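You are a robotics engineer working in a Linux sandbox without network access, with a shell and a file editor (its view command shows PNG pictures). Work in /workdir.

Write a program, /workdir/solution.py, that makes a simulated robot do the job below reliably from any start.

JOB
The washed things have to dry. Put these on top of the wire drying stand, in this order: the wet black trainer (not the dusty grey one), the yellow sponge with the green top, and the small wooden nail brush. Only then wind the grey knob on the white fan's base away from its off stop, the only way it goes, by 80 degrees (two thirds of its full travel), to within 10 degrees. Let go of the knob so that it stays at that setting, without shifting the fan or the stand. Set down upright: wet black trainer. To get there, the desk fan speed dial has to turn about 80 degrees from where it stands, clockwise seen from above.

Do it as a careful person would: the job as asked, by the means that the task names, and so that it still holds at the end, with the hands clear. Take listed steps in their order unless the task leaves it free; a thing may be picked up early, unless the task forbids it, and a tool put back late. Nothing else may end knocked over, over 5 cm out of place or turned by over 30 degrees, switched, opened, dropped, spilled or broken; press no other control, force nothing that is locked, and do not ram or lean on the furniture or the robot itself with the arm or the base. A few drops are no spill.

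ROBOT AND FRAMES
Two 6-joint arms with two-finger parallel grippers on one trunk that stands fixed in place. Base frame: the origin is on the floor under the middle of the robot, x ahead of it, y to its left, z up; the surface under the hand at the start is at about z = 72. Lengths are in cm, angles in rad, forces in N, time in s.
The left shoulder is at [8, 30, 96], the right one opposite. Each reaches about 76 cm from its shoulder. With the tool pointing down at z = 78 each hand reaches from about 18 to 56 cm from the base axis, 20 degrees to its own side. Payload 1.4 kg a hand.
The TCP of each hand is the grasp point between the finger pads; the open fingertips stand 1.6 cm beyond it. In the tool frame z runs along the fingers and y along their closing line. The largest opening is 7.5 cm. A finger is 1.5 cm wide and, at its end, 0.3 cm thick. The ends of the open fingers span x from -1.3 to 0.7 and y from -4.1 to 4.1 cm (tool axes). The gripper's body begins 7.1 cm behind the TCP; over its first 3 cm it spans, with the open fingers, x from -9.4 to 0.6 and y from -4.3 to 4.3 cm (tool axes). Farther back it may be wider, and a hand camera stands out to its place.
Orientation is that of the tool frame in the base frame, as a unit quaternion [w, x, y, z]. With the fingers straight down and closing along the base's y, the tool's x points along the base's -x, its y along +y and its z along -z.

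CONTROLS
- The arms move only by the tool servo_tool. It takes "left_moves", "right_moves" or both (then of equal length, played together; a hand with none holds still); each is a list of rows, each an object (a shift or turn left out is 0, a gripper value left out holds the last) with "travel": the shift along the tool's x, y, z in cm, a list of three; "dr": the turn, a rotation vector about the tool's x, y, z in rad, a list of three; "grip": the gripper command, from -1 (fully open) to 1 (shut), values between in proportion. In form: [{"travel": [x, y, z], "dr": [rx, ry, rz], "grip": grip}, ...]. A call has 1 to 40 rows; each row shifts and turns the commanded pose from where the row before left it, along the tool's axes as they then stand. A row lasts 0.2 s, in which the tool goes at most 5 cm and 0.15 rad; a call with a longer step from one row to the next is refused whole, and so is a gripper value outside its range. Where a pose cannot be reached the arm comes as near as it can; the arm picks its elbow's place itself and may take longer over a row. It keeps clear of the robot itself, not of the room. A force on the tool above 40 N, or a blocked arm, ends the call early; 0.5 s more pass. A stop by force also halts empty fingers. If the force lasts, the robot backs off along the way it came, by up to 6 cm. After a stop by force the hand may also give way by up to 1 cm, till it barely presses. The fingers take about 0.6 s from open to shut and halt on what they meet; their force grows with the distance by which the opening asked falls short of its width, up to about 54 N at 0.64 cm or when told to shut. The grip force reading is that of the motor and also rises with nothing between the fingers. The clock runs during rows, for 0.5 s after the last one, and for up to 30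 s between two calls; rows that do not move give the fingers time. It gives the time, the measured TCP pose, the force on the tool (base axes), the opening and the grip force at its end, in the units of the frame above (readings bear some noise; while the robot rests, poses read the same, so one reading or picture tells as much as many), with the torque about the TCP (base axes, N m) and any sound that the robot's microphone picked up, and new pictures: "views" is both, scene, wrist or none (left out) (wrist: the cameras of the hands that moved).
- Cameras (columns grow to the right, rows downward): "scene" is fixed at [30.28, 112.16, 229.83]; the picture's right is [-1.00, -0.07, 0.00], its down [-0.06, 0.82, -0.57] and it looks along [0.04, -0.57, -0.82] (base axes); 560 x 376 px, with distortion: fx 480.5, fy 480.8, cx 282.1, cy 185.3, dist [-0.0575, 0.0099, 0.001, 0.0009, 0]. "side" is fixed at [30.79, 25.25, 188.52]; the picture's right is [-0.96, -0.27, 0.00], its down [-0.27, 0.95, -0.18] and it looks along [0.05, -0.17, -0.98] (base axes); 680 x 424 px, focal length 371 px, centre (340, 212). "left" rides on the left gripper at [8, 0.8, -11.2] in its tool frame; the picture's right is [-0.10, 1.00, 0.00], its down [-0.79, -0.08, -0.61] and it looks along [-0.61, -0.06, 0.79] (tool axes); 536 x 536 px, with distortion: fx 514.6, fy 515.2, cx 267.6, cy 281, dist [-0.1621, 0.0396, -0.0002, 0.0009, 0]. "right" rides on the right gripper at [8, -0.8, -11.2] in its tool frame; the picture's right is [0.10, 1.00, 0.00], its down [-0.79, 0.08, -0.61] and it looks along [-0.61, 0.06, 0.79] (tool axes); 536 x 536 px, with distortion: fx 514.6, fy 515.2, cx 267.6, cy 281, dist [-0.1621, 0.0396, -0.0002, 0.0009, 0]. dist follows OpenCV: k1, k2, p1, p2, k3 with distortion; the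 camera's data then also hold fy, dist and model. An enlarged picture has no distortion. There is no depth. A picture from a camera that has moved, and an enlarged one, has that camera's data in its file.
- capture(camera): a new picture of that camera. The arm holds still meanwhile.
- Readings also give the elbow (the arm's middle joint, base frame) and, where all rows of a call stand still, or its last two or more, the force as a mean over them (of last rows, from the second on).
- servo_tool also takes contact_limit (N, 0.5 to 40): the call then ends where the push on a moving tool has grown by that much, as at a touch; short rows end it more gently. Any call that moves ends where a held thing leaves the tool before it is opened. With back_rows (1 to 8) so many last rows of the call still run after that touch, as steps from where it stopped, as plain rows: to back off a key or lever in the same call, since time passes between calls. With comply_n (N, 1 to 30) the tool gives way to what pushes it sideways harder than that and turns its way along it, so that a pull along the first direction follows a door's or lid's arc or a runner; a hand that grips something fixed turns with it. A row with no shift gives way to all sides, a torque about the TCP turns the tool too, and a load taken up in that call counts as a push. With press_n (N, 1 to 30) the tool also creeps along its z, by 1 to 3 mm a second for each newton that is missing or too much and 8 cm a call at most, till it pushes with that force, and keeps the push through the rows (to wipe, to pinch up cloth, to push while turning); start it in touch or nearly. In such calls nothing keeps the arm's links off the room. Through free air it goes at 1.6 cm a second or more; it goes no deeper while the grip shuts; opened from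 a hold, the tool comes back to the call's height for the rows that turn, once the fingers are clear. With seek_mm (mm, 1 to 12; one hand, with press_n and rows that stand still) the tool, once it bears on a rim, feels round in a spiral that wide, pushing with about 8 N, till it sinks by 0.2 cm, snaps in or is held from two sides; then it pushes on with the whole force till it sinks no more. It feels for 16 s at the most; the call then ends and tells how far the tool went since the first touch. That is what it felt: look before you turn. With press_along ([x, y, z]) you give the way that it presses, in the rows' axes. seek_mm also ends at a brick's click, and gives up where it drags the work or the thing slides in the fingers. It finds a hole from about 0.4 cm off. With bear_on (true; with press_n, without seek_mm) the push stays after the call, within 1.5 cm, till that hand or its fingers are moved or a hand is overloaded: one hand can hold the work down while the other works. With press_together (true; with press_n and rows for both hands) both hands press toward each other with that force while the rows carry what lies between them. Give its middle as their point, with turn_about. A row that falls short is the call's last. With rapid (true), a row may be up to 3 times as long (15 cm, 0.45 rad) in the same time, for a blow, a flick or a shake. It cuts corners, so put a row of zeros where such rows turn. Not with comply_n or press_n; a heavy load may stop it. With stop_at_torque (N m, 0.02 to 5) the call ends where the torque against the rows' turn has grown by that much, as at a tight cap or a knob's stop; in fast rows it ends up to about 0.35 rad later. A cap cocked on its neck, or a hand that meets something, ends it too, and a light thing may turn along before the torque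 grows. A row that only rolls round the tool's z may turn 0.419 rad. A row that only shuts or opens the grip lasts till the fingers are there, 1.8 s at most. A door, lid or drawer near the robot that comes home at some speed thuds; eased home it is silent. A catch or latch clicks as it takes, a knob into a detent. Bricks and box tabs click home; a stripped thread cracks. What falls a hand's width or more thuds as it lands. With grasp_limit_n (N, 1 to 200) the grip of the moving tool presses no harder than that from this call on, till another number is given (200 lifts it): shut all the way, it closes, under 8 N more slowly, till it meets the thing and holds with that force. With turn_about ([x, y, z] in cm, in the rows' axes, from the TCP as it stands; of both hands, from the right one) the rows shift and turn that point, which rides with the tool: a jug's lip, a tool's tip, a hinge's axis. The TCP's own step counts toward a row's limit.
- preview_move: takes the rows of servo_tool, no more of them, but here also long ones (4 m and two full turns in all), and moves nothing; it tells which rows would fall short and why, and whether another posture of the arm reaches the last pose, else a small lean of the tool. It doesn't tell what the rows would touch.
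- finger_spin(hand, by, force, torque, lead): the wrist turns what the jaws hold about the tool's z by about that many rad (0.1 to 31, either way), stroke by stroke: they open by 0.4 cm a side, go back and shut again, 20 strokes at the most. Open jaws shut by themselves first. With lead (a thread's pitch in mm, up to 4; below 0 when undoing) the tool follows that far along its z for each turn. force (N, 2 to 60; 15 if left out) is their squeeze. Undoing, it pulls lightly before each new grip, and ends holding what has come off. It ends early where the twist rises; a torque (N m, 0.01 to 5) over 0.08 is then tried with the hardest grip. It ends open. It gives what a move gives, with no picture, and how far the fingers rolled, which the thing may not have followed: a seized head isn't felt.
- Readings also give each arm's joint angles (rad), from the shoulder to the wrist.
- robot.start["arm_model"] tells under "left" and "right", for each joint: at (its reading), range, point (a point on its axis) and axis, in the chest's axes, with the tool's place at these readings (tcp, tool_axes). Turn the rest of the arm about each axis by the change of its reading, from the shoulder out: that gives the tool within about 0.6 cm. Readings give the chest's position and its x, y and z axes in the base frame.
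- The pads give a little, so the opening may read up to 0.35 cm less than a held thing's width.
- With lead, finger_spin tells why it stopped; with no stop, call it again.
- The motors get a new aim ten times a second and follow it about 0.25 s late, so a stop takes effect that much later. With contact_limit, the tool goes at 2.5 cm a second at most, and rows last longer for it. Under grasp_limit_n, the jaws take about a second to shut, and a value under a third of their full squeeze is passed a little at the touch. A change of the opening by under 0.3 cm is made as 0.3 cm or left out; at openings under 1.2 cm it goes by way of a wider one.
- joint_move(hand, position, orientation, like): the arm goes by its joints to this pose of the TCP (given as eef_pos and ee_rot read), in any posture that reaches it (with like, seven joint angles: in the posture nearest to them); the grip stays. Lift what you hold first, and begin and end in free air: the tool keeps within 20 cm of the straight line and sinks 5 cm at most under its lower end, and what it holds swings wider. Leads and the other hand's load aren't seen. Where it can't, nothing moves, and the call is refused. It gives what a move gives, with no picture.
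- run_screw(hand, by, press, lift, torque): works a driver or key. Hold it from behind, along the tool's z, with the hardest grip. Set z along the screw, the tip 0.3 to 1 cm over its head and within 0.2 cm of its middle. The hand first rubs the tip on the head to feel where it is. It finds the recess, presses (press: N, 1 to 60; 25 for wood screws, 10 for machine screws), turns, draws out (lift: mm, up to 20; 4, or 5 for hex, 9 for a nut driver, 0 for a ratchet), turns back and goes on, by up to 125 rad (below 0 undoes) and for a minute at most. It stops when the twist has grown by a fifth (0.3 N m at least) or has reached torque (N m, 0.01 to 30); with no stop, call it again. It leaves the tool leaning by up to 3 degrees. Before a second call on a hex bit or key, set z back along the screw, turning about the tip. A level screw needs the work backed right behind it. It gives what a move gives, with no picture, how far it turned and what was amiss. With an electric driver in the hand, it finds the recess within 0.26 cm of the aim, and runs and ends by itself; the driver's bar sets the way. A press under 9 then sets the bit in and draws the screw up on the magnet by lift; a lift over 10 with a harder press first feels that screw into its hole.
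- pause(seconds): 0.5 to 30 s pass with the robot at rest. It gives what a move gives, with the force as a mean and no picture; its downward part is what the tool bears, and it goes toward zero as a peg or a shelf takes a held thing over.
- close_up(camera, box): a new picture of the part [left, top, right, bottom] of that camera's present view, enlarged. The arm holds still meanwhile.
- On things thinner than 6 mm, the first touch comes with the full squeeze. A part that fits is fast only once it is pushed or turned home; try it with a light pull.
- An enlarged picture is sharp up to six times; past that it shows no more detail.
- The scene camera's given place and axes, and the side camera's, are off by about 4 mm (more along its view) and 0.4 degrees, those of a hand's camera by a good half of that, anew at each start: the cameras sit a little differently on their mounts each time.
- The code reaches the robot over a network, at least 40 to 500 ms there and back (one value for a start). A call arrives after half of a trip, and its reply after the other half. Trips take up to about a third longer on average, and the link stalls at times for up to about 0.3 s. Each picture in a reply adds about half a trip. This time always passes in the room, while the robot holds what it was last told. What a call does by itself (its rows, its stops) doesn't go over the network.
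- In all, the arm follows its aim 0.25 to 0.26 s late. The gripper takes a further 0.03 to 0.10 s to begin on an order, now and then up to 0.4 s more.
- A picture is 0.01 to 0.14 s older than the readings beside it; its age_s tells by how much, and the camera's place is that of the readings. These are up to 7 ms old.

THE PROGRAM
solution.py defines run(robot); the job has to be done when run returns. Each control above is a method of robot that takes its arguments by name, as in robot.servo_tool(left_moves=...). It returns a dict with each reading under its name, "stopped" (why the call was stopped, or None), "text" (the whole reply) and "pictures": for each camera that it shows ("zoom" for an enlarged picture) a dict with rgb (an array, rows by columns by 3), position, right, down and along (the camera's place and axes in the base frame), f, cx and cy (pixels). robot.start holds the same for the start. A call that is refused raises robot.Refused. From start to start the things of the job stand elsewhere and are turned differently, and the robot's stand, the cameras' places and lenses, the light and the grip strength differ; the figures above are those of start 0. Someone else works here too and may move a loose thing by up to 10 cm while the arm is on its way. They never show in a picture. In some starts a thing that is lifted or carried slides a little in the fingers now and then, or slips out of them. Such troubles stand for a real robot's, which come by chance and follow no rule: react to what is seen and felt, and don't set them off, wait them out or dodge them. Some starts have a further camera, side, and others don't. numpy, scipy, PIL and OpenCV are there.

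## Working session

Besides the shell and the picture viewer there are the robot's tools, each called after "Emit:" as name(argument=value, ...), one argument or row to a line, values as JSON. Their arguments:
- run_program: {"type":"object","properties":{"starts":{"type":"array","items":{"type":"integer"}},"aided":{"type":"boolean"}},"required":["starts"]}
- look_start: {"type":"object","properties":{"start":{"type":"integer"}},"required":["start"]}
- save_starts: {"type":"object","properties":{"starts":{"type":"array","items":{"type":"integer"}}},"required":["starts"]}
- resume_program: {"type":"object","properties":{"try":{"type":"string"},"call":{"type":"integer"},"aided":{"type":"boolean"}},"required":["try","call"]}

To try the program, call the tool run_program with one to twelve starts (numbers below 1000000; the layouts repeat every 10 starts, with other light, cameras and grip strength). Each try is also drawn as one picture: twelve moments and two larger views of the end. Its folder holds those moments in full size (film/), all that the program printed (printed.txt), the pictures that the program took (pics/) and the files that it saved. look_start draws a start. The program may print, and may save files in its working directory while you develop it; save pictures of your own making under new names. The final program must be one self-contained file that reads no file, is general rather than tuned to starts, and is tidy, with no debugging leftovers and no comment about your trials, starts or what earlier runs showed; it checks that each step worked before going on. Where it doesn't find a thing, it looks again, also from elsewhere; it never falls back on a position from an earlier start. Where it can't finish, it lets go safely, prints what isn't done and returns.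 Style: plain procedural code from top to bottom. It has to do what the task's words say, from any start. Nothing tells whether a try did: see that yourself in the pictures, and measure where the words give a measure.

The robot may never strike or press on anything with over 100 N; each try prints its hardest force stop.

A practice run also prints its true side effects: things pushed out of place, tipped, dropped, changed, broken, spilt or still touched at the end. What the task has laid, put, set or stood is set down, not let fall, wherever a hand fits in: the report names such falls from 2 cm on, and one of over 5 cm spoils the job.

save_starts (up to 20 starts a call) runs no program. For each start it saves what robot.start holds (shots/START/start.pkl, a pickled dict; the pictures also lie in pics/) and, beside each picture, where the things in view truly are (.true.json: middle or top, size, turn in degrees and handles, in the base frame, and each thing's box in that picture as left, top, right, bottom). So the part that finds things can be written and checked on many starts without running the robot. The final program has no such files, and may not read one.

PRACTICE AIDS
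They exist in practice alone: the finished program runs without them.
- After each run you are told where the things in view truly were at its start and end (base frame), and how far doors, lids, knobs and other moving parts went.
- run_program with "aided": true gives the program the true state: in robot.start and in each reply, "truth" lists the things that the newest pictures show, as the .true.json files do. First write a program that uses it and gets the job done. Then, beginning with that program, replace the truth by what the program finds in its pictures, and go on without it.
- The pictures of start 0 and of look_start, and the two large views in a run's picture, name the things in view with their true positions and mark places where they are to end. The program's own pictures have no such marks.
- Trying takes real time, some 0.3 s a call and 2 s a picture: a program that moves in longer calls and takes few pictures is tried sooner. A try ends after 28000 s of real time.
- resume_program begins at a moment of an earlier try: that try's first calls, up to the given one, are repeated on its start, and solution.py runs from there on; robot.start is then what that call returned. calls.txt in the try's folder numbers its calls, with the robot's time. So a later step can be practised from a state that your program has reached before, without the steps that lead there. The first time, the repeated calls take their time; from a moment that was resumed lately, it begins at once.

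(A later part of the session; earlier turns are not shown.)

```bash
cd /workdir && cat src/5_motion.py; cat v/x.py; ls runs/076_start1018; cat runs/076_start1018/calls.txt | head -40
```

```text
# ---------------------------------------------------------------- moving and looking

def call(world, control, **arguments):
    reply = getattr(world.robot, control)(**arguments)
    if "time_s" in reply:
        world.readings = reply
    return reply


def station(world, hand):
    w, x, y, z = world.readings[hand + "_ee_rot"]
    axes = Rotation.from_quat([x, y, z, w]).as_matrix()
    return station_of(place_at(world.readings[hand + "_eef_pos"], axes))


def follow(world, hand, stations, step, **options):
    """Give the hand the steps between these stations; return why it was stopped, if it was."""
    path = route(stations, step)
    axes = tool_axes(path)
    rows = [{"travel": (shift @ a).tolist(),
             "dr": Rotation.from_matrix(a.T @ b).as_rotvec().tolist()}
            for shift, a, b in zip(np.diff(path[:, :3], axis=0), axes, axes[1:])]
    for first in range(0, len(rows), 40):
        reply = call(world, "servo_tool", **{hand + "_moves": rows[first:first + 40]}, **options)
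        if reply["stopped"]:
            return reply["stopped"]
        if np.linalg.norm((station(world, hand) - path[:first + 41][-1])[:3]) > 4:
            log('   FELL SHORT',reply['text'][:300]) #DEV
            return "fell short"
    return None


def move(world, hand, goals, step=3.0, **options):
    return follow(world, hand, [station(world, hand), *goals], step, **options)


def reach(world, hand, goals, step=3.0, slack=0.3, **options):
    """Move, then take up what the soft joints have left undone."""
    stopped = move(world, hand, goals, step, **options)
    for _ in range(2):
        error = goals[-1] - station(world, hand)
        if stopped or max(np.linalg.norm(error[:3]), 12 * np.linalg.norm(error[3:])) < slack:
            break
        stopped = move(world, hand, goals[-1:], 1.0, **options)
    return stopped


def set_fingers(world, hand, opening, **options):
    """Open or shut the fingers; return the opening that they come to."""
    row = {"grip": float(np.clip(1 - 2 * opening / OPEN, -1, 1))}
    return call(world, "servo_tool", **{hand + "_moves": [row]}, **options)[hand + "_grip_width"]


def press_down(world, hand, depth):
    """Let the hand sink, by about depth at most, till it or what it holds bears on something."""
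    heights = [station(world, hand)[2]]
    for count in (20, *[8] * int(depth)):
        down = (-UP @ tool_axes(station(world, hand))).tolist()
        reply = call(world, "servo_tool", **{hand + "_moves": [{"travel": [0, 0, 0]}] * count},
                     press_n=3, press_along=down)
        heights.append(station(world, hand)[2])
        if reply["stopped"] or heights[-2] - heights[-1] < 0.5 or heights[0] - heights[-1] > depth:
            break


def ease_off(world, hand):
    """Take the push back, or the soft arm would spring forward when the fingers open."""
    height = station(world, hand)[2]
    for _ in range(6):
        if station(world, hand)[2] < height + 0.2:
            move(world, hand, [raised(station(world, hand), 0.5)])


def travel(world, hand, goal, slack=0.25, without=()):
    """Go to a station along a clear path; return whether the hand got there."""
    balls = hand_balls(world.readings[hand + "_grip_width"])
    if world.held:
        balls = np.vstack([balls, load_balls(world.held, SAG[world.held.name])])
    path = plan_path(world, hand, goal, balls, without)
    if path is None or reach(world, hand, path, 2.0 if world.held else 3.0, slack):
        return False
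    return np.linalg.norm((station(world, hand) - goal)[:3]) < 1.5 + slack


def park(world, but=None):
    for hand, goal in PARKED.items():
        if hand != but and np.linalg.norm((station(world, hand) - goal)[:3]) > 4:
            travel(world, hand, goal, slack=3)


def snap(world, camera, centre=None, radius=None):
    """A picture from this camera, enlarged around a ball if one is given; None if out of view."""
    if centre is None:
        return call(world, "capture", camera=camera)["pictures"][camera]
    whole = snap(world, camera) if camera in SHOULDERS else world.robot.start["pictures"][camera]
    pixels = project(whole, centre + radius * np.vstack([np.eye(3), -np.eye(3)]))
    size = whole["rgb"].shape[1::-1]
    low, high = np.clip([pixels.min(0), pixels.max(0)], 0, size).astype(int)
    if (high - low).min() < 16:
        return None
    box = [*low.tolist(), *high.tolist()]
    return call(world, "close_up", camera=camera, box=box)["pictures"]["zoom"]


def fixed_pictures(world, *ball):
    return [snap(world, camera, *ball) for camera in world.robot.start["pictures"]
            if camera not in SHOULDERS]


def outlooks(world, near, fixed):
    """Pictures from the fixed cameras, then from the hands all over the table, nearest first."""
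    park(world)
    if fixed:
        yield None, fixed_pictures(world)
    points = sorted(block([31, 50], [-32, -11, 11, 33], [TABLE_Z]),
                    key=lambda point: np.linalg.norm(point - near))
    for point in [near, *points]:
        hand, at = plan_outlook(world, point) or (None, None)
        if hand:
            park(world, but=hand)
            set_fingers(world, hand, OPEN)
            if travel(world, hand, at, slack=3):
                yield hand, [snap(world, hand)]


def find(world, names, fixed=True):
    """Locate these things anew, looking from one place after another till each is seen well."""
    known = [middle_of(name, world.places[name]) for name in names if name in world.places]
    straight_ahead = np.array([35, 0, TABLE_Z])
    qualities = dict.fromkeys(names, FAIR)
    for hand, pictures in outlooks(world, known[0] if known else straight_ahead, fixed):
        for name in names:
            if qualities[name] < GOOD:
                place, quality = search(world, pictures, name)
                if name == "brush" and name in world.handled and not hand:
                    quality = min(quality, GOOD - 0.1)  # From afar its bristles don't show.
                if quality > qualities[name]:
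                    world.places[name], qualities[name] = place, quality
        if min(qualities.values()) >= GOOD:
            break
    park(world)
    for name in names:
        if qualities[name] == FAIR:
            raise Unfinished(f"the {name} was not found")
        if fixed and (name == "trainer" or name in world.handled):
            # The fixed cameras tell best where it lies, if they see it at all.
            look_again(world, name)
        if name == "brush" and name in world.handled and not is_upside_down(world.places[name]):
            look_along(world, name)
            if fixed:
                look_again(world, name)


def look_along(world, name):
    """See from just over a thing which side it lies on; from aside, the bristles may be hidden."""
    grips = clear_grips(world, name)
    if not grips:
        return
    hand, corners = grips[0].hand, apply(world.places[name], CORNERS[name])
    under = np.array([*corners.mean(0)[:2], corners[:, 2].min()])
    set_fingers(world, hand, OPEN)
    if travel(world, hand, backed(grips[0].station, HOVER), slack=0.8):
        place, quality = fit_any_way(world, [snap(world, hand)], name, under)
        log('   along q %.2f'%quality,place[:3,3].round(1),place[:3,2].round(1),_err(name,place)) #DEV
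        if quality > FAIR:
            world.places[name] = place
    park(world)


def look_again(world, name, hand=None, steps=(1.5, 1.5, 0, 0, 0, 0.15), least=FAIR):
    """Fit a thing near its last place, with a hand's camera or else with the fixed ones.

    If it is seen, note its place and return how far off it was; if not, return infinity.
    """
    old, model = world.places[name], name
    if hand and name == "trainer":
        # From so close only one end shows, and it hardly tells how far off it is.
        model = "collar" if is_upright(old) else "toe"
        steps, least = (0.9, 0.8, 0.05, 0, 0, 0), least - 0.1
    elif name == "brush" and is_upside_down(old):
        # The bristles hide most of the wood.
        steps, least = (0.2, 0.8, 0, 0, 0, 0.05) if hand else steps, least - 0.2
    ball = middle_of(name, old), VIEW_RADII[name]
    pictures = [snap(world, hand)] if hand else fixed_pictures(world, *ball)
    place, quality = fit_near(world, model, old, pictures, steps)
    if quality < least:
        return np.inf
    world.places[name] = place
    return shifted_by(name, old, place)


def camera_error(world, hand, view, fingers):
    """How far from their reading the fingers seem to lie; the same holds for what is near them."""
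    tool, everywhere = tool_place(station(world, hand)), SimpleNamespace(**vars(view))
    everywhere.valid = np.ones_like(view.valid)
    seen, _ = fit(world, [everywhere], fingers, [tool], (0.25, 0.25, 0.25, 0, 0, 0))
    return (seen - tool)[:3, 3]


def check_on(world, name):
    """Whether a thing has stayed where it was, as far as the fixed cameras can tell."""
    old = world.places[name]
    pictures = fixed_pictures(world, middle_of(name, old), VIEW_RADII[name])
    place, quality = fit_near(world, name, old, pictures, (2.5, 2.5, 0, 0, 0, 0.1))
    if name in THINGS and quality and quality < FAIR:
        place, quality = search(world, fixed_pictures(world), name)
    if quality < GOOD + 0.1 or shifted_by(name, old, place) < 1.5:
        return True
    world.places[name] = place
    return False


def set_knob(world,by): pass
_pos=put_on_stand
def put_on_stand(world,name):
    _pos(world,name)
    raise Unfinished('test')
_run0=run
def run(robot):
    st=robot.start
    st['pictures']={c:robot.capture(camera=c)['pictures'][c] for c in('scene','side')}
    _run0(robot)
calls.txt
film
film.png
pics
printed.txt
solution.py
1 2.6 s servo_tool
2 4.7 s servo_tool
3 4.8 s capture
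4 5.0 s capture
5 15.4 s servo_tool
6 18.5 s servo_tool
7 18.6 s capture
8 22.0 s servo_tool
9 22.1 s close_up
10 22.3 s close_up
11 30.8 s servo_tool
12 33.2 s servo_tool
13 33.4 s capture
14 34.5 s servo_tool
15 36.3 s servo_tool
16 37.1 s servo_tool
17 39.4 s servo_tool
18 41.8 s servo_tool
19 42.0 s capture
20 42.2 s capture
21 44.8 s close_up
22 45.0 s close_up
23 55.3 s servo_tool
24 60.7 s servo_tool
25 60.9 s capture
26 63.0 s servo_tool
27 63.8 s servo_tool
28 63.9 s capture
29 65.1 s servo_tool
30 67.5 s servo_tool
31 69.6 s servo_tool
32 72.9 s servo_tool
33 73.7 s servo_tool
34 75.6 s servo_tool
35 76.1 s close_up
36 76.3 s close_up
37 82.2 s close_up
38 82.4 s close_up
39 88.1 s close_up
40 88.3 s close_up
```

Emit:
resume_program(
  try="076_start1018",
  call=18,
  aided=true,
)

```text
start 1018: the program ran to its end; ended at 124 s after 44 calls; force stops 0; side effects: none; picture: runs/078_start1018/film.png
truly, at the start (base frame, cm): wet trainer middle [36.9, 36.9, 77.5], turned 47.0 degrees; wire drying stand top [49.9, 3.6, 84.8], turned 176.0 degrees; sponge middle [30.0, -29.0, 73.6]; nail brush middle [24.9, 5.3, 73.7], turned 91.0 degrees; desk fan speed dial middle [56.3, -28.2, 76.7], turned to 0.0 degrees (shut 0.0, open 120.0); wire drying stand middle [49.9, 3.6, 78.4], turned 176.0 degrees; desk fan vanes middle [58.5, -30.0, 98.5], turned to -0.6 degrees (shut 0.0, open 180.0); desk fan middle [61.7, -32.6, 91.9], turned -129.0 degrees
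truly, at the end (base frame, cm): wet trainer middle [51.0, 9.4, 90.3], turned -15.0 degrees; wire drying stand top [49.9, 3.6, 84.8], turned 176.0 degrees; sponge middle [30.0, -29.0, 73.6]; nail brush middle [24.9, 5.3, 73.7], turned 91.0 degrees; desk fan speed dial middle [56.3, -28.2, 76.7], turned to 0.0 degrees (shut 0.0, open 120.0); desk fan vanes middle [58.5, -30.0, 98.5], turned to -0.6 degrees (shut 0.0, open 180.0); desk fan middle [61.7, -32.6, 91.9], turned -129.0 degrees
truly, parts that move: desk fan speed dial turns from 0 (shut) to 120 (open) degrees: 0 at the start, 0 to 0 on the way, 0 at the end; desk fan vanes turns from 0 (shut) to 180 (open) degrees: -0.6 at the start, -0.6 to -0.6 on the way, -0.6 at the end
Not done: trainer on the stand, sponge on the stand, brush on the stand, knob set (test).
```

```bash
cd /workdir && cat runs/078_start1018/log.txt | cut -c1-220; sed -n 28,70p runs/076_start1018/calls.txt; ls runs/076_start1018/film
```

```text
  43.5 l n6  21.0 32.9 106.8 10.6 0.4 15.7 w 7.5 F [-2 -1 -4]  
   FELL SHORT time_s: 43.5
left_eef_pos: [21.03, 32.87, 106.84]
left_ee_rot: [0.136, -0.091, 0.986, 0.016]
left_wrist_force: [-1.6, -0.7, -3.7]
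left_torque: [0.04, -0.07, 0.03]
left_grip_width: 7.5
left_grip_force: 0.0
left_joint angles: [-0.182, -0.449, 0.0, 1.792, 1.525, 1.58, 0.002]
left_elbow: [-3.29, 28.31, 
  45.3 r n6  20.8 -33.0 100.0 -9.9 0.0 14.9 w 7.5 F [2 0 3]  
   path 22.3 33.7 99.2 10.8 0.4 21.6 > 21.9 33.6 99.5 10.1 0.2 20.2 > 21.0 33.0 100.0 10.0 0.0 15.0
  47.2 l n5  20.8 33.2 100.0 9.8 -0.1 14.9 w 7.5 F [-2  2 -3]  
   search fan #1 q 0.86 (array([ 60.2, -32.7,  72. ]), array([0., 0., 1.])) err [-0.7 -0.8  0.  -6.8] tilt None
   search stand #1 q 0.69 (array([49.9,  3.2, 72. ]), array([0., 0., 1.])) 
   search trainer #1 q 0.60 (array([37.4, 27.1, 72. ]), array([0., 0., 1.])) err [-1.1 -0.4  0.  -3. ] tilt 0
   search sponge #1 q 0.67 (array([ 29.9, -29.7,  72. ]), array([0., 0., 1.])) err [-0.1 -0.7  0.   1.3] tilt None
   search brush #1 q 0.49 (array([25. ,  4.7, 72. ]), array([0., 0., 1.])) err [ 0.1 -0.6  0.   0.3] tilt 0
  60.5 l n1 grip -1.00 20.8 33.1 100.1 9.7 -0.2 15.0 w 7.5 F [-1  0 -2]  
   path 21.1 32.1 100.0 7.2 -0.2 14.3 > 23.0 23.3 99.8 -13.0 -0.1 8.9 > 26.2 9.1 99.5 -46.0 0.0 0.0
  63.5 l n10  26.4 9.0 99.5 -45.5 0.1 0.2 w 7.5 F [-4  5 -4]  
   search brush #2 q 0.84 (array([24.3,  6.1, 72. ]), array([0., 0., 1.])) err [-0.6  0.8  0.   0.7] tilt 0
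   path 23.4 22.0 99.8 -15.3 0.0 8.2 > 21.1 32.4 100.0 8.7 0.0 14.7 > 21.0 33.0 100.0 10.0 0.0 15.0
  67.2 l n10  21.2 33.1 100.2 9.8 0.4 14.7 w 7.5 F [ 4 -3  3]  
   fit trainer #4 q 0.60 up [0. 0.] moved 0.1 err [-1.2 -0.4  0.  -3.2] tilt 0
== plan trainer ('left', '31.4 25.0 77.8 33.8 8.0 28.0', '2.2', '->', '46.0 14.0 90.6 -11.4 8.0 28.0', '9.9')
  76.7 l n1 grip -1.00 21.1 33.1 100.2 9.9 0.3 14.7 w 7.5 F [ 2 -2  3]  
   path 21.1 33.1 100.2 9.9 0.3 14.7 > 23.4 30.6 97.9 15.6 4.2 18.1 > 29.7 22.4 86.2 33.8 8.0 28.0
  79.7 l n9  29.3 22.5 86.2 33.4 8.4 27.4 w 7.5 F [-2  4  0]  
   fit collar #5 q 0.49 up [0. 0.] moved 1.3 err [-0.3 -0.1  1.  -3.2] tilt 0
  81.6 l n5  32.5 24.1 84.3 33.7 7.5 28.4 w 7.5 F [-5  1  0]  
  82.5 l n1  33.1 24.4 83.7 33.8 7.5 28.3 w 7.5 F [-2 -1  2]  
   fit collar #6 q 0.47 up [0. 0.] moved 0.2 err [-0.1 -0.2  1.1 -3.2] tilt 0
  83.8 l n1 grip -0.17 33.0 24.4 83.6 33.7 7.8 28.2 w 4.39 F [-1 -2  1]  
  85.6 l n6  32.9 24.7 82.2 33.9 7.9 28.3 w 4.39 F [-1  1  2]  
   aside -0.05
  87.8 l n5  32.7 25.2 78.4 34.1 7.9 28.5 w 4.39 F [-1  0  3]  
   target 32.5 25.1 78.4 33.8 8.0 28.0
      truth wet trainer [38.8, 26.5, 77.6] 32.0 1 
  91.1 l n1 grip 1.00 32.5 25.5 78.3 34.5 8.8 28.6 w 0.79 F [-1  1  2]  
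  91.9 l n1 grip 1.00 32.5 25.5 78.3 34.5 8.8 28.6 w 0.79 F [-1  1  2]  
      truth wet trainer [37.9, 25.5, 81.3] 31.0 4 
  93.8 l n6  31.7 24.8 82.6 32.9 9.2 24.8 w 0.79 F [ 0  0 -6]  
      truth wet trainer [38.8, 25.0, 82.5] 30.0 3 
  94.8 l n2  32.5 24.3 83.5 33.1 8.1 27.2 w 0.79 F [-1  1 -5]  
   path 34.7 23.8 97.7 15.9 8.1 27.2 > 39.7 19.5 97.7 1.6 8.0 28.0 > 46.0 14.0 97.8 -11.4 8.0 28.0
      truth wet trainer [50.6, 10.7, 97.8] -13.0 2 
  99.4 l n17  45.5 14.7 98.5 -10.5 9.7 28.4 w 0.79 F [-4  3 -5]  
      truth wet trainer [50.8, 9.7, 96.9] -15.0 1 
 100.5 l n2  45.8 13.9 97.7 -11.8 8.4 27.3 w 0.79 F [-6  3 -6]  
   fit stand #8 q 0.78 up [0. 0.] moved 0.1 err [-0.1 -0.3  0.   0.8] tilt 0
      truth wet trainer [51.3, 9.4, 91.5] -15.0 0 
 105.8 l n20 PRESS 46.3 13.7 92.1 -11.7 8.2 28.1 w 0.79 F [-1  0  0]  
      truth wet trainer [51.4, 9.4, 90.3] -15.0 0 
 108.0 l n8 PRESS 46.4 13.6 91.0 -11.7 8.2 28.2 w 0.79 F [1 0 2]  
 110.2 l n8 PRESS 46.4 13.6 90.9 -11.7 8.2 28.2 w 0.79 F [ 1 -1  3]  
 111.1 l n1  46.4 13.6 91.0 -11.7 8.1 28.4 w 0.79 F [0 0 0]  
 111.9 l n1  46.4 13.6 91.0 -11.6 8.2 28.3 w 0.79 F [-3  1 -3]  
      truth wet trainer [51.3, 9.4, 90.4] -15.0 0 
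 112.7 l n1  46.3 13.6 91.1 -11.8 8.3 28.0 w 0.79 F [-8  4 -6]  
      truth wet trainer [51.2, 9.5, 90.6] -15.0 1 
 113.6 l n1  46.2 13.7 91.4 -11.8 8.3 27.4 w 0.79 F [-3  1 -4]  
      truth wet trainer [51.0, 9.4, 90.3] -15.0 0 
 115.2 l n1 grip -0.17 46.7 13.4 91.7 -11.8 7.8 28.6 w 4.39 F [ 0  1 -2]  
 117.1 l n6  47.3 12.7 96.7 -11.7 7.1 30.5 w 4.39 F [ 1  0 -2]  
 117.9 l n1 grip -0.17 47.3 12.7 96.7 -11.7 7.1 30.5 w 4.39 F [ 0  0 -1]  
 120.2 l n8  43.6 12.8 100.2 -11.7 7.9 29.1 w 4.39 F [ 2  0 -1]  
   path 31.5 23.6 100.9 -0.4 4.0 21.5 > 21.0 33.0 100.0 10.0 0.0 15.0 > 21.0 33.0 100.0 10.0 0.0 15.0
 123.6 l n12  20.9 33.1 100.4 10.3 -0.1 16.0 w 4.39 F [ 0  0 -1]  
   fit trainer #10 q 0.69 up [-0. -0.] moved 2.6 err [-1.5 -0.7  0.   2.5] tilt 0
cpu 24.018426461
28 63.9 s capture
29 65.1 s servo_tool
30 67.5 s servo_tool
31 69.6 s servo_tool
32 72.9 s servo_tool
33 73.7 s servo_tool
34 75.6 s servo_tool
35 76.1 s close_up
36 76.3 s close_up
37 82.2 s close_up
38 82.4 s close_up
39 88.1 s close_up
40 88.3 s close_up
41 94.1 s close_up
42 94.3 s close_up
43 104.0 s servo_tool
44 106.2 s servo_tool
45 107.1 s servo_tool
46 107.9 s servo_tool
47 108.8 s servo_tool
48 109.7 s servo_tool
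49 111.2 s servo_tool
50 113.0 s servo_tool
51 113.8 s servo_tool
52 116.1 s servo_tool
53 121.1 s servo_tool
00_0s.png
01_15s.png
02_22s.png
03_36s.png
04_42s.png
05_55s.png
06_67s.png
07_73s.png
08_88s.png
09_104s.png
10_110s.png
11_121s.png
```

View /workdir/runs/076_start1018/film.png

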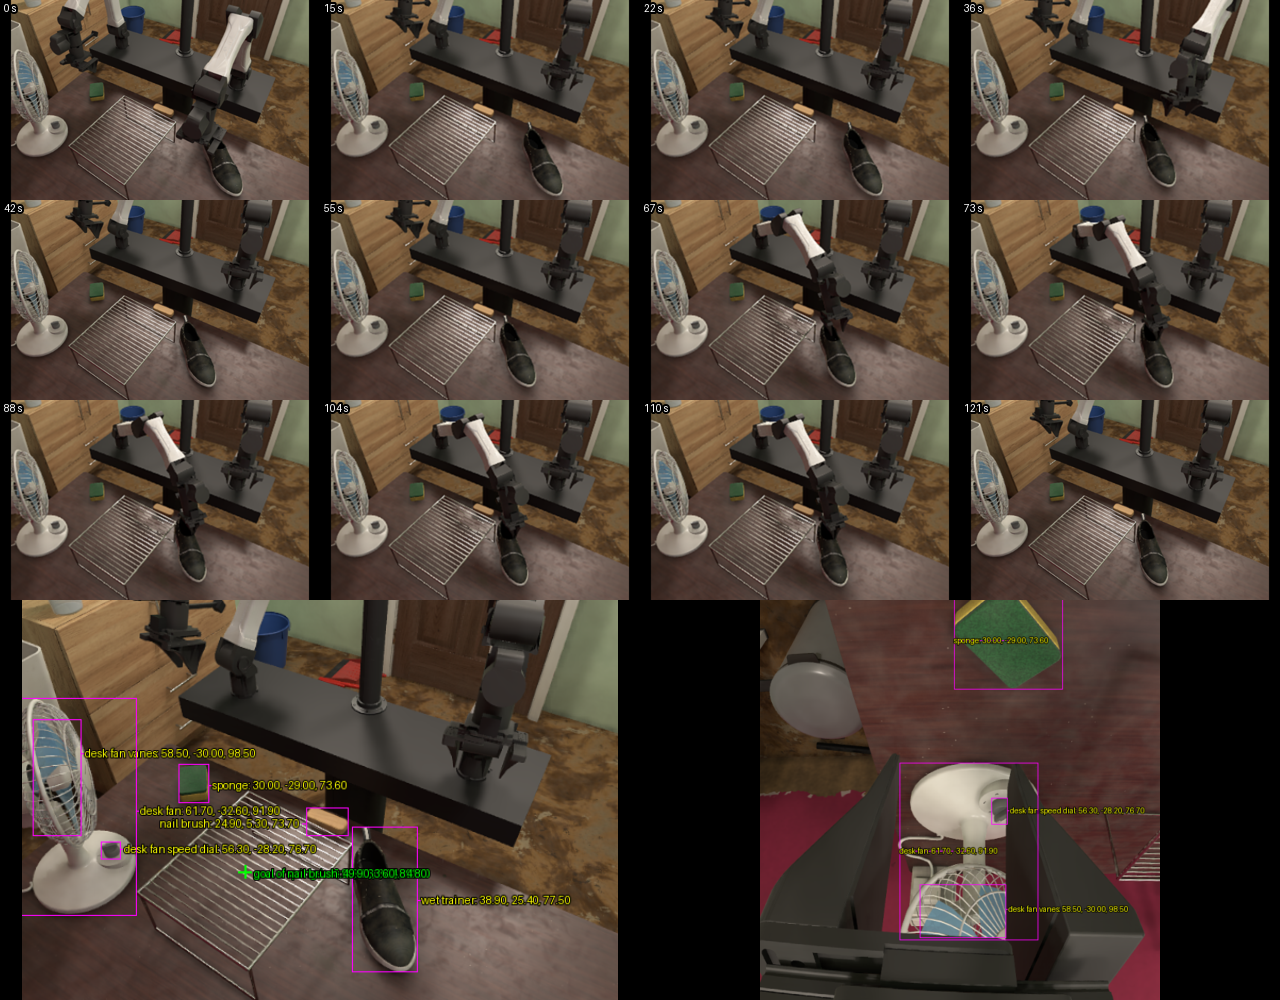

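```bash
cd /workdir && cat dv.py | head -60; cat mc3.py; cat src/1_head.py; cat src/2_shapes.py
```

```text
# offline vision harness
import sys,time,json,pickle,glob
exec(''.join(open('src/'+f).read() for f in('1_head.py','2_shapes.py','3_vision.py','4_plan.py')))
from sheet import sheet
def station(world,hand):
    w,x,y,z=world.readings[hand+'_ee_rot']
    return station_of(place_at(world.readings[hand+'_eef_pos'],Rotation.from_quat([x,y,z,w]).as_matrix()))
KEY={'trainer':'wet trainer','brush':'nail brush','stand':'wire drying stand','sponge':'sponge','fan':'desk fan speed dial'}
def truth_file(i):
    T={}
    for c in ('scene','side'):
        for t in json.load(open(f'shots/{i}/pics/000_{c}.true.json'))['things']:
            if 'centre' in t: T[t['name']]=t
    return T
def true_place(T,n):
    if n=='foot': n='fan'
    if n=='knob': F=true_place(T,'fan'); return F@place_at(KNOB,turn(-UP*T[KEY['fan']]['now']*DEG))
    t=T[KEY[n]]
    if n=='sponge': c=np.array(t['corners'])[:,:2]; D=(c[:,None]-c).reshape(-1,2); d=np.linalg.norm(D,axis=1); yaw=bearing(D[abs(d-9).argmin()]) if abs(d-9).min()<abs(d-6).min()+.1 else bearing(D[abs(d-6).argmin()])+np.pi/2; z=t['top_z']-3.2
    elif n=='fan': yaw=(T['desk fan']['yaw']+90)*DEG; z=72
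    else: yaw=t['yaw']*DEG; z=t['foot_top_z'][0]
    return place_at(np.array([*t['centre'][:2],z])+6*unit(yaw)*(n=='fan'),turn(UP*yaw))
def err(n,P,Q):
    if P is None: return np.array([99,99,99,99.])
    return np.r_[(P-Q)[:3,3],wrap(bearing(P[:3,0])-bearing(Q[:3,0]),2*np.pi if n in('trainer','fan','foot','knob') else np.pi)/DEG]
def show(view,name,place,txt='',grades=None):
    im=np.clip(view.rgb[:,:,::-1]*1.2,0,255).astype(np.uint8); im[~view.valid]//=2
    g=grades or [c for c in dict(MODELS[name])]; G=np.zeros_like(im)
    for k,c in enumerate(g[-3:]): G[...,k]=(view.grades[1+COLOURS.index(c)].clip(-1,1)*view.valid+1)*127
    if place is not None:
        L=paint(view,name,place); e=cv2.morphologyEx(L,cv2.MORPH_GRADIENT,np.ones((2,2),np.uint8))>0; im[e]=(0,255,0)
    im=np.hstack([im,G]); cv2.putText(im,txt,(2,12),0,.42,(0,255,255)); return im
def records(run):
    R=pickle.load(open((glob.glob(f'runs/{run}/rec.pkl') or glob.glob(f'runs/{run}*/rec.pkl'))[0],'rb'))
    for e in R:
        e['pic']['rgb']=cv2.imdecode(e['pic']['jpg'],1); e['w']=SimpleNamespace(readings=e['r'],places=dict(e['places']),held=e['held'] and SimpleNamespace(**e['held']))
    return R
# feasibility only: mc3.py 'layouts' thing n  (displaced in any direction; grips and spots, no look-ahead)
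exec(open('mc2.py').read().split("if __name__")[0])
n=sys.argv[2]; tot=0; nb=0
for i in eval(sys.argv[1]):
    rng=np.random.default_rng(i); P=places(truth(i%10))
    if i>=10: jitter(P,rng)
    w=SimpleNamespace(places=P,at=dict(PARKED),held=None,failed={'left':[],'right':[]}); base=P[n]; k=0
    for m in THINGS[:THINGS.index(n)]: del P[m]
    while k<int(sys.argv[3]):
        Q=nudged(base,rng.uniform(4.5,10)*unit(rng.uniform(-3.2,3.2)),UP*rng.uniform(-.13,.13),base[:3,3])
        if not free(P,n,Q,-0.3): k+=0.01; continue
        k+=1; tot+=1; P[n]=Q; G=clear_grips(w,n); S=G and (spots_for(w,G[:3]) or spots_for(w,G)); P[n]=base
        gs=gap_meter(box_of('stand',P['stand']))(apply(Q,CORNERS[n]*[1,1,.1])+UP*5).min()
        if not S: nb+=1; print(i,'(%.1f %.1f %.0f) gap %.1f'%(*Q[:2,3],bearing(Q[:3,0])/DEG,gs),'NO SPOT %s'%[(g.hand[0],g.kind) for g in G] if G else 'NO GRIP',flush=True)
print(nb,tot)
"""Put the wet trainer, the sponge and the nail brush on the drying stand, then set the fan's knob.

Lengths are in cm and angles in rad. Things are found by fitting simple solid models to the
pictures: roughly with the fixed cameras, then finely with the camera of the hand that is to
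take them. A thing's "place" is a 4 x 4 matrix. A hand's pose is a "station": x, y, z, heading,
sideways roll and forward lean of the fingers.
"""
from itertools import product
from types import SimpleNamespace

import cv2
import numpy as np
from scipy.optimize import minimize
from scipy.spatial import ConvexHull
from scipy.spatial.transform import Rotation

DEG = np.pi / 180
UP = np.array([0.0, 0.0, 1.0])
TABLE_Z = 72.0
STAND_Z = TABLE_Z + 12.8
OPEN, KNOB_OPENING = 7.5, 5.4
THINGS = ["trainer", "sponge", "brush"]
SHOULDERS = {"left": np.array([6.0, 30.0, 96.0]), "right": np.array([6.0, -30.0, 96.0])}
PARKED = {"left": np.array([21, 33, 100, 10 * DEG, 0, 15 * DEG]),
          "right": np.array([21, -33, 100, -10 * DEG, 0, 15 * DEG])}


class Unfinished(Exception):
    """The job cannot be carried on."""


# ---------------------------------------------------------------- geometry

def unit(angle):
    return np.stack([np.cos(angle), np.sin(angle), 0 * angle], -1)


def wrap(angle, period=2 * np.pi):
    return (angle + period / 2) % period - period / 2


def dot(a, b):
    return (a * b).sum(-1)


def turn(vector):
    return cv2.Rodrigues(np.asarray(vector, float))[0]


def bearing(vector):
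    return np.arctan2(vector[..., 1], vector[..., 0])


def place_at(position, axes):
    place = np.eye(4)
    place[:3, :3], place[:3, 3] = axes, position
    return place


def apply(place, points):
    return np.asarray(points) @ place[:3, :3].T + place[:3, 3]


def nudged(place, shift, spin, pivot):
    """The place turned by a rotation vector about the pivot, and shifted."""
    axes = turn(spin)
    return place_at(pivot + shift - axes @ pivot, axes) @ place


def tool_axes(stations):
    angles = np.asarray(stations)[..., 3:] * [1, 1, -1] + [0, 0, np.pi]
    return Rotation.from_euler("ZXY", angles).as_matrix()


def tool_place(at):
    return place_at(at[:3], tool_axes(at))


def station_of(place):
    heading, roll, pitch = Rotation.from_matrix(place[:3, :3]).as_euler("ZXY")
    return np.array([*place[:3, 3], heading, roll, wrap(np.pi - pitch)])


def raised(stations, height):
    return stations + np.array([0, 0, height, 0, 0, 0])


def backed(grip, height):
    """Above a grip in the plane of the fingers, and drawn back so that their camera sees it."""
    heading, roll, lean = grip[3:]
    back = 1.6 * max(0, height - LOW) * np.tan(lean)
    shift = turn(UP * heading) @ [-back, -height * np.sin(roll), height * np.cos(roll)]
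    return grip + [*shift, 0, 0, 0]


def is_upright(place):
    return place[2, 2] > 0.8


def is_upside_down(place):
    return place[2, 2] < -0.8


def distance(a, b):
    """How far apart two stations are; a turn counts by what it does 25 cm away."""
    return max(np.linalg.norm((b - a)[:3]), 25 * np.linalg.norm((b - a)[3:]))


def route(stations, step):
    """Stations along the straight legs between the given ones, about step cm apart."""
    path = [stations[0]]
    for a, b in zip(stations, stations[1:]):
        path.extend(np.linspace(a, b, int(distance(a, b) / step) + 2)[1:])


def climb(score, steps, budget):
    """Maximise score, starting from zero with these step sizes; return the argument and value."""
    ways = np.diag(np.array(steps, float))[np.flatnonzero(steps)]
    start = np.zeros(len(ways))
    best = minimize(lambda x: -score(x @ ways), start, method="Nelder-Mead",
                    options={"initial_simplex": np.vstack([start, np.eye(len(ways))]),
                             "maxfev": budget, "xatol": 0.02, "fatol": np.inf})
    return best.x @ ways, -best.fun


# ---------------------------------------------------------------- models
# A model is a list of convex parts, each with a colour. Its origin is the middle of its foot.

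def block(xs, ys, zs):
    return np.array(list(product(xs, ys, zs)), float)


def rounded(length, width, radius, zs):
    corners = block([radius - length / 2, length / 2 - radius],
                    [radius - width / 2, width / 2 - radius], zs)
    rim = radius * unit(np.arange(12) * 30 * DEG)
    points = (corners[:, None] + rim).reshape(-1, 3)
    return points[ConvexHull(points).vertices]


def lathe(centre, axis, *sections):
    """A solid of revolution about the x (0) or z (2) axis, from (offset, radius) sections."""
    circle = np.roll(unit(np.arange(16) * 22.5 * DEG), axis + 1, 1)
    return np.vstack([centre + np.eye(3)[axis] * at + radius * circle for at, radius in sections])


def trainer_model():
    # From heel to toe: x, the sole's two edges, the upper's height and its two edges.
    ribs = [(-11.4, -0.9, 0.5, 8.6, -0.3, 0.1), (-10.0, -2.9, 3.0, 8.5, -2.0, 1.6),
            (-7.0, -3.5, 3.5, 7.8, -2.7, 2.6), (-3.5, -3.4, 3.3, 8.0, -2.4, 2.0),
            (-0.5, -3.6, 3.2, 8.8, -2.3, 2.1), (3.0, -4.6, 4.4, 7.1, -1.7, 1.9),
            (6.0, -4.5, 4.7, 5.5, -2.5, 3.1), (9.5, -3.5, 4.2, 5.2, -1.4, 2.5),
            (12.0, -1.9, 3.0, 3.9, -1.0, 2.4), (13.2, 0.2, 1.2, 3.0, -0.3, 0.8)]
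    sole, upper = [], []
    for x, right, left, height, top_right, top_left in ribs:
        spring = np.interp(x, [6, 13], [0, 1.1])
        sole.append(block([x], [right, left], [spring, spring + 2]))
        upper.append(np.vstack([block([x], [right, left], [spring + 2]),
                                block([x], [top_right, top_left], [height])]))
    spans = [(0, 3), (2, 5), (4, 10)]
    opening = rounded(8.6, 4.4, 2.1, [7.9, 8.0]) + [-5.8, 0, 0]
    return ([("white", np.vstack(sole[a:b])) for a, b in spans]
            + [("charcoal", np.vstack(upper[a:b])) for a, b in spans] + [("black", opening)])


def finger_parts(opening):
    """The two fingers, in tool axes."""
    # From tip to root: the span along x, the thickness and z.
    ribs = [((-0.5, 0.7), 0.2, 1.35), ((-2.8, 0.75), 0.65, -1.5), ((-9.4, 0.6), 2.7, -5.3)]
    sections = [block(xs, [opening / 2, opening / 2 + thick], [z]) for xs, thick, z in ribs]
    return [np.vstack(sections[i:i + 2]) * [1, side, 1] for i in (0, 1) for side in (1, -1)]


STAND_HALF = np.array([15.3, 12.8])
KNOB = np.array([-6.0, 0, 0])  # The fan faces along its own -x; the knob is at the front.
MODELS = {
    "trainer": trainer_model(),
    "sponge": [("yellow", rounded(9, 6, 0.6, [0, 2.4])), ("green", rounded(9, 6, 0.6, [2.4, 3.2]))],
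    "brush": [("bristle", rounded(8.4, 2.8, 1.0, [0, 1.5])),
              ("wood", rounded(9.5, 3.6, 1.3, [1.5, 3.3]))],
    "stand": [("wires", block([-15.3, 15.3], [-12.8, 12.8], [12.6]))]
    + [("rod", block([x - 0.25, x + 0.25], [-12.8, 12.8], [12.4, 12.8])) for x in (-15, 15)]
    + [("rod", block([-15.3, 15.3], [y - 0.25, y + 0.25], [12.4, 12.8])) for y in (-12.5, 12.5)],
    "fan": [("casing", lathe([0, 0, 26.5], 0, (2, 5.5), (8, 5.3), (11.5, 4))),
            ("cage", lathe([0, 0, 26.5], 0, (-7.5, 5), (-6, 11), (-3.15, 13.4), (1.5, 8))),
            ("blades", lathe([0, 0, 26.5], 0, (-4.2, 10.5), (-2, 10.5))),
            ("white", lathe([0, 0, 0], 2, (0, 10.2), (1.1, 10.2), (3.6, 3))),
            ("white", lathe(KNOB, 2, (1, 3.3), (3.6, 3.3))),
            ("white", lathe([0.5, 0, 0], 2, (3, 1.7), (13, 1.7))),
            ("spot", lathe(KNOB, 2, (3.6, 1.6), (5.05, 1.5)))],
    "knob": [("grey", lathe([0, 0, 0], 2, (3.6, 1.58), (4.88, 1.45), (5.03, 1.31))),
             ("grey", np.vstack([block([-1.4, 1.4], [-0.39, 0.39], [5.0, 5.97]),
                                 block([-1.34, 1.34], [-0.33, 0.33], [6.03])])),
             ("pointer", block([0.57, 1.41], [-0.1, 0.1], [6.17, 6.24]))],
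}
MODELS["foot"] = MODELS["fan"][3:]
MODELS["profile"] = [("dark", part) for _, part in MODELS["knob"][:2]]
MODELS["fingers"] = [("dark", part) for part in finger_parts(KNOB_OPENING)]
MODELS["open fingers"] = [("dark", part) for part in finger_parts(OPEN)]
MODELS["collar"] = [(colour, part * [1, 1, 1.15]) for colour, part in MODELS["trainer"]
                    if part[:, 0].max() < 0]
MODELS["toe"] = [(colour, part) for colour, part in MODELS["trainer"] if part[:, 0].max() > 13]
CORNERS = {name: np.vstack([part for _, part in model]) for name, model in MODELS.items()}
TOE_CAP = block([4, 12], [-3.3, 3.3], [0.4, 5.2])
PALM = block([-9.4, 0.6], [-6.4, 6.4], [-9.5, -5.3])
TRUNK = block([-9, 15.5], [-42, 42], [83, 89.3])
# The arms keep out of this zone around the trunk by themselves.
TRUNK_ZONE = np.vstack([block([-9, 18], [-42, 42], [80, 85]), block([-9, 11], [-42, 42], [89.5])])


def middle_of(name, place):
    return apply(place, (CORNERS[name].min(0) + CORNERS[name].max(0)) / 2)


def shifted_by(name, old, new):
    return np.linalg.norm(apply(new, CORNERS[name]) - apply(old, CORNERS[name]), axis=1).max()


def resting(name, point, heading, roll):
    """The place of a thing that lies on this point, rolled about its long axis."""
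    axes = turn(UP * heading) @ turn([roll, 0, 0])
    if not roll:
        return place_at(point, axes)
    corners = CORNERS[name] @ axes.T
    middle = middle_of(name, place_at(0, axes))
    return place_at(point - np.array([*middle[:2], corners[:, 2].min()]), axes)


def stand_margin(world, point):
    """How far inside the edge of the stand's top this point lies, seen from above."""
    return (STAND_HALF - abs(apply(np.linalg.inv(world.places["stand"]), point)[..., :2])).min(-1)


def hand_balls(opening):
    """Balls (x, y, z, radius in tool axes) that stand in for the hand; the first six are tips."""
    finger = [(-0.3, 0.2, 1.1, 0.5), (-0.3, 0.5, -1.0, 0.8), (-2.2, 0.5, -1.3, 0.8),
              (-0.6, 0.9, -3.6, 1.2), (-4.6, 0.9, -3.6, 1.2), (-0.8, 1.2, -6.0, 1.5),
              (-8.0, 1.2, -6.2, 1.5)]
    balls = [(x, side * (opening / 2 + y), z, r) for x, y, z, r in finger for side in (1, -1)]
    balls += [(x, y, -8.8, 2.0) for x in (-7.6, -4.4, -1.2) for y in (-3.2, 0, 3.2)]
    balls += [(-4.4, 0, -12.5, 3.4), (-4.4, 0, -17, 3.8), (1.5, 0, -14.5, 1.0),
              (4.8, 0, -12.9, 1.0), (8, 0, -11.2, 1.7)]
    return np.array(balls)


def arm_posture(hand, stations):
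    """Balls for the arm's links at these stations, and the reach (cm) that it has to spare."""
    upper, fore = 26.39, 25.23
    axes = tool_axes(stations)
    wrist = stations[:, :3] - axes @ [4.44, 0, 16.61]
    swing = bearing(wrist - SHOULDERS[hand])
    out, across = unit(swing), unit(swing + np.pi / 2)
    pitch = np.arctan2(dot(axes[..., 2], out), axes[:, 2, 2]) % (2 * np.pi)
    link = np.sin(pitch)[:, None] * out + np.cos(pitch)[:, None] * UP
    back = np.cross(across, link)
    roll = np.arctan2(dot(axes[..., 0], np.cross(axes[..., 2], back)), dot(axes[..., 0], back))
    shoulder, joint = SHOULDERS[hand] + 2 * out, wrist - 7.41 * link
    ahead, above = dot(joint - shoulder, out), (joint - shoulder)[:, 2]
    span = np.hypot(ahead, above)
    bend = np.arccos(np.clip((span ** 2 - upper ** 2 - fore ** 2) / (2 * upper * fore), -1, 1))
    lift = np.arctan2(ahead, above) - np.arctan2(fore * np.sin(bend), upper + fore * np.cos(bend))
    elbow = shoulder + upper * (np.sin(lift)[:, None] * out + np.cos(lift)[:, None] * UP)
    leeway = np.min([1.536 - abs(pitch - lift - bend - 0.241), 2.06 - abs(roll), 2.81 - bend,
                     1.536 + lift, 1.4 - abs(np.arcsin(dot(axes[..., 2], across))),
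                     2.9 - abs(stations[:, 3])], 0)
    links = [wrist - 6.5 * back, wrist, *np.linspace(joint, elbow, 6),
             *np.linspace(elbow, shoulder, 6)[1:], shoulder - 4 * UP]
    return np.stack(links, 1), np.minimum(upper + fore - span, 15 * leeway)
```

```bash
cd /workdir && export OMP_NUM_THREADS=1 OPENBLAS_NUM_THREADS=1; cat mc2.py
```

```text
# mc2.py 'layouts' thing n : nominal plan up to the thing, then n displaced copies of it
exec(open('mc.py').read().split('ims=[]')[0])
def box_of(n,P): return [apply(P,block([-15.3,15.3],[-12.8,12.8],[0,12.8]))] if n=='stand' else solids_of(n,P)
def jitter(P,rng):
    for n in('stand','trainer','sponge','brush'):
        for k in range(200):
            s=3 if n=='stand' else 5
            Q=nudged(P[n],np.r_[rng.uniform(-s,s,2),0],UP*(rng.uniform(-3.2,3.2) if n!='stand' else rng.integers(4)*np.pi/2+rng.uniform(-.25,.25)),P[n][:3,3])
            if free(P,n,Q,3.5): P[n]=Q; break
def free(P,n,Q,m):
    w=SimpleNamespace(places={k:v for k,v in P.items() if k!=n and v[2,3]<80}); C=apply(Q,CORNERS[n]*[1,1,0.1]+UP)
    return gap_meter([S for k,v in w.places.items() for S in box_of(k,v)])(C).min()>m and C[:,0].min()>22 and gap_meter(box_of(n,Q))(np.vstack([apply(v,CORNERS[k]*[1,1,.1]+UP) for k,v in w.places.items()])).min()>m
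def one(w,n):
    P=w.places; G=clear_grips(w,n)
    if not G: return None,'NO GRIP'
    sp=plan_spot(w,G)
    if not sp: return None,'NO SPOT'
    g=sp.grip; B=hand_balls(g.opening); p1=plan_path(w,g.hand,backed(g.station,HOVER),hand_balls(OPEN))
    w.at[g.hand]=backed(g.station,LOW); w.held=g
    p2=plan_path(w,g.hand,raised(sp.station,SAG[n]+3.7),np.vstack([B,load_balls(g,SAG[n])]),(n,)); w.held=None
    old=P[n]; P[n]=sp.place; w.at[g.hand]=backed(sp.station,HOVER); p3=plan_path(w,g.hand,PARKED[g.hand],B); w.at=dict(PARKED); P[n]=old
    return sp,'%s l%d r%d t%d c%.1f g%.1f s%.1f%s'%(g.hand[0],round(g.station[5]/DEG),round(g.station[4]/DEG),round((g.aligned-g.station)[5]/DEG),g.clear,g.merit,sp.merit-g.merit,'' if p1 and p2 and p3 else ' PATH %s'%[bool(p) for p in(p1,p2,p3)])
if __name__=='__main__':
  for i in eval(sys.argv[1]):
    rng=np.random.default_rng(i); P=places(truth(i%10)); t0=time.time()
    if i>=10: jitter(P,rng)
    w=SimpleNamespace(places=P,at=dict(PARKED),held=None,failed={'left':[],'right':[]}); out=[]; bad=[]; tot=0
    for n in THINGS:
        if n==sys.argv[2]:
            base=P[n]
            for k in range(400):
                if tot==int(sys.argv[3]): break
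                Q=nudged(base,rng.uniform(4.5,10)*unit(rng.uniform(-3.2,3.2)),UP*rng.uniform(-.13,.13),base[:3,3])
                gs=gap_meter(box_of('stand',P['stand']))(apply(Q,CORNERS[n]*[1,1,.1])+UP*5).min()
                if not free(P,n,Q,-0.3) or (gs>4 and k<300): continue
                tot+=1; P[n]=Q; sp,txt=one(w,n); P[n]=base
                if not sp or 'PATH' in txt or sp.grip.clear<0.7 or len(sys.argv)>4: bad.append('     (%.1f %.1f %.0f) gap %.1f %s'%(*Q[:2,3],bearing(Q[:3,0])/DEG,gs,txt))
        sp,txt=one(w,n); out.append(n[:2]+' '+txt)
        if not sp: break
        P[n]=sp.place
    print(i,*out,'%d/%d'%(len(bad),tot),'%.0fs'%(time.time()-t0),sep=' | ',flush=True)
    for b in bad: print(b)
```

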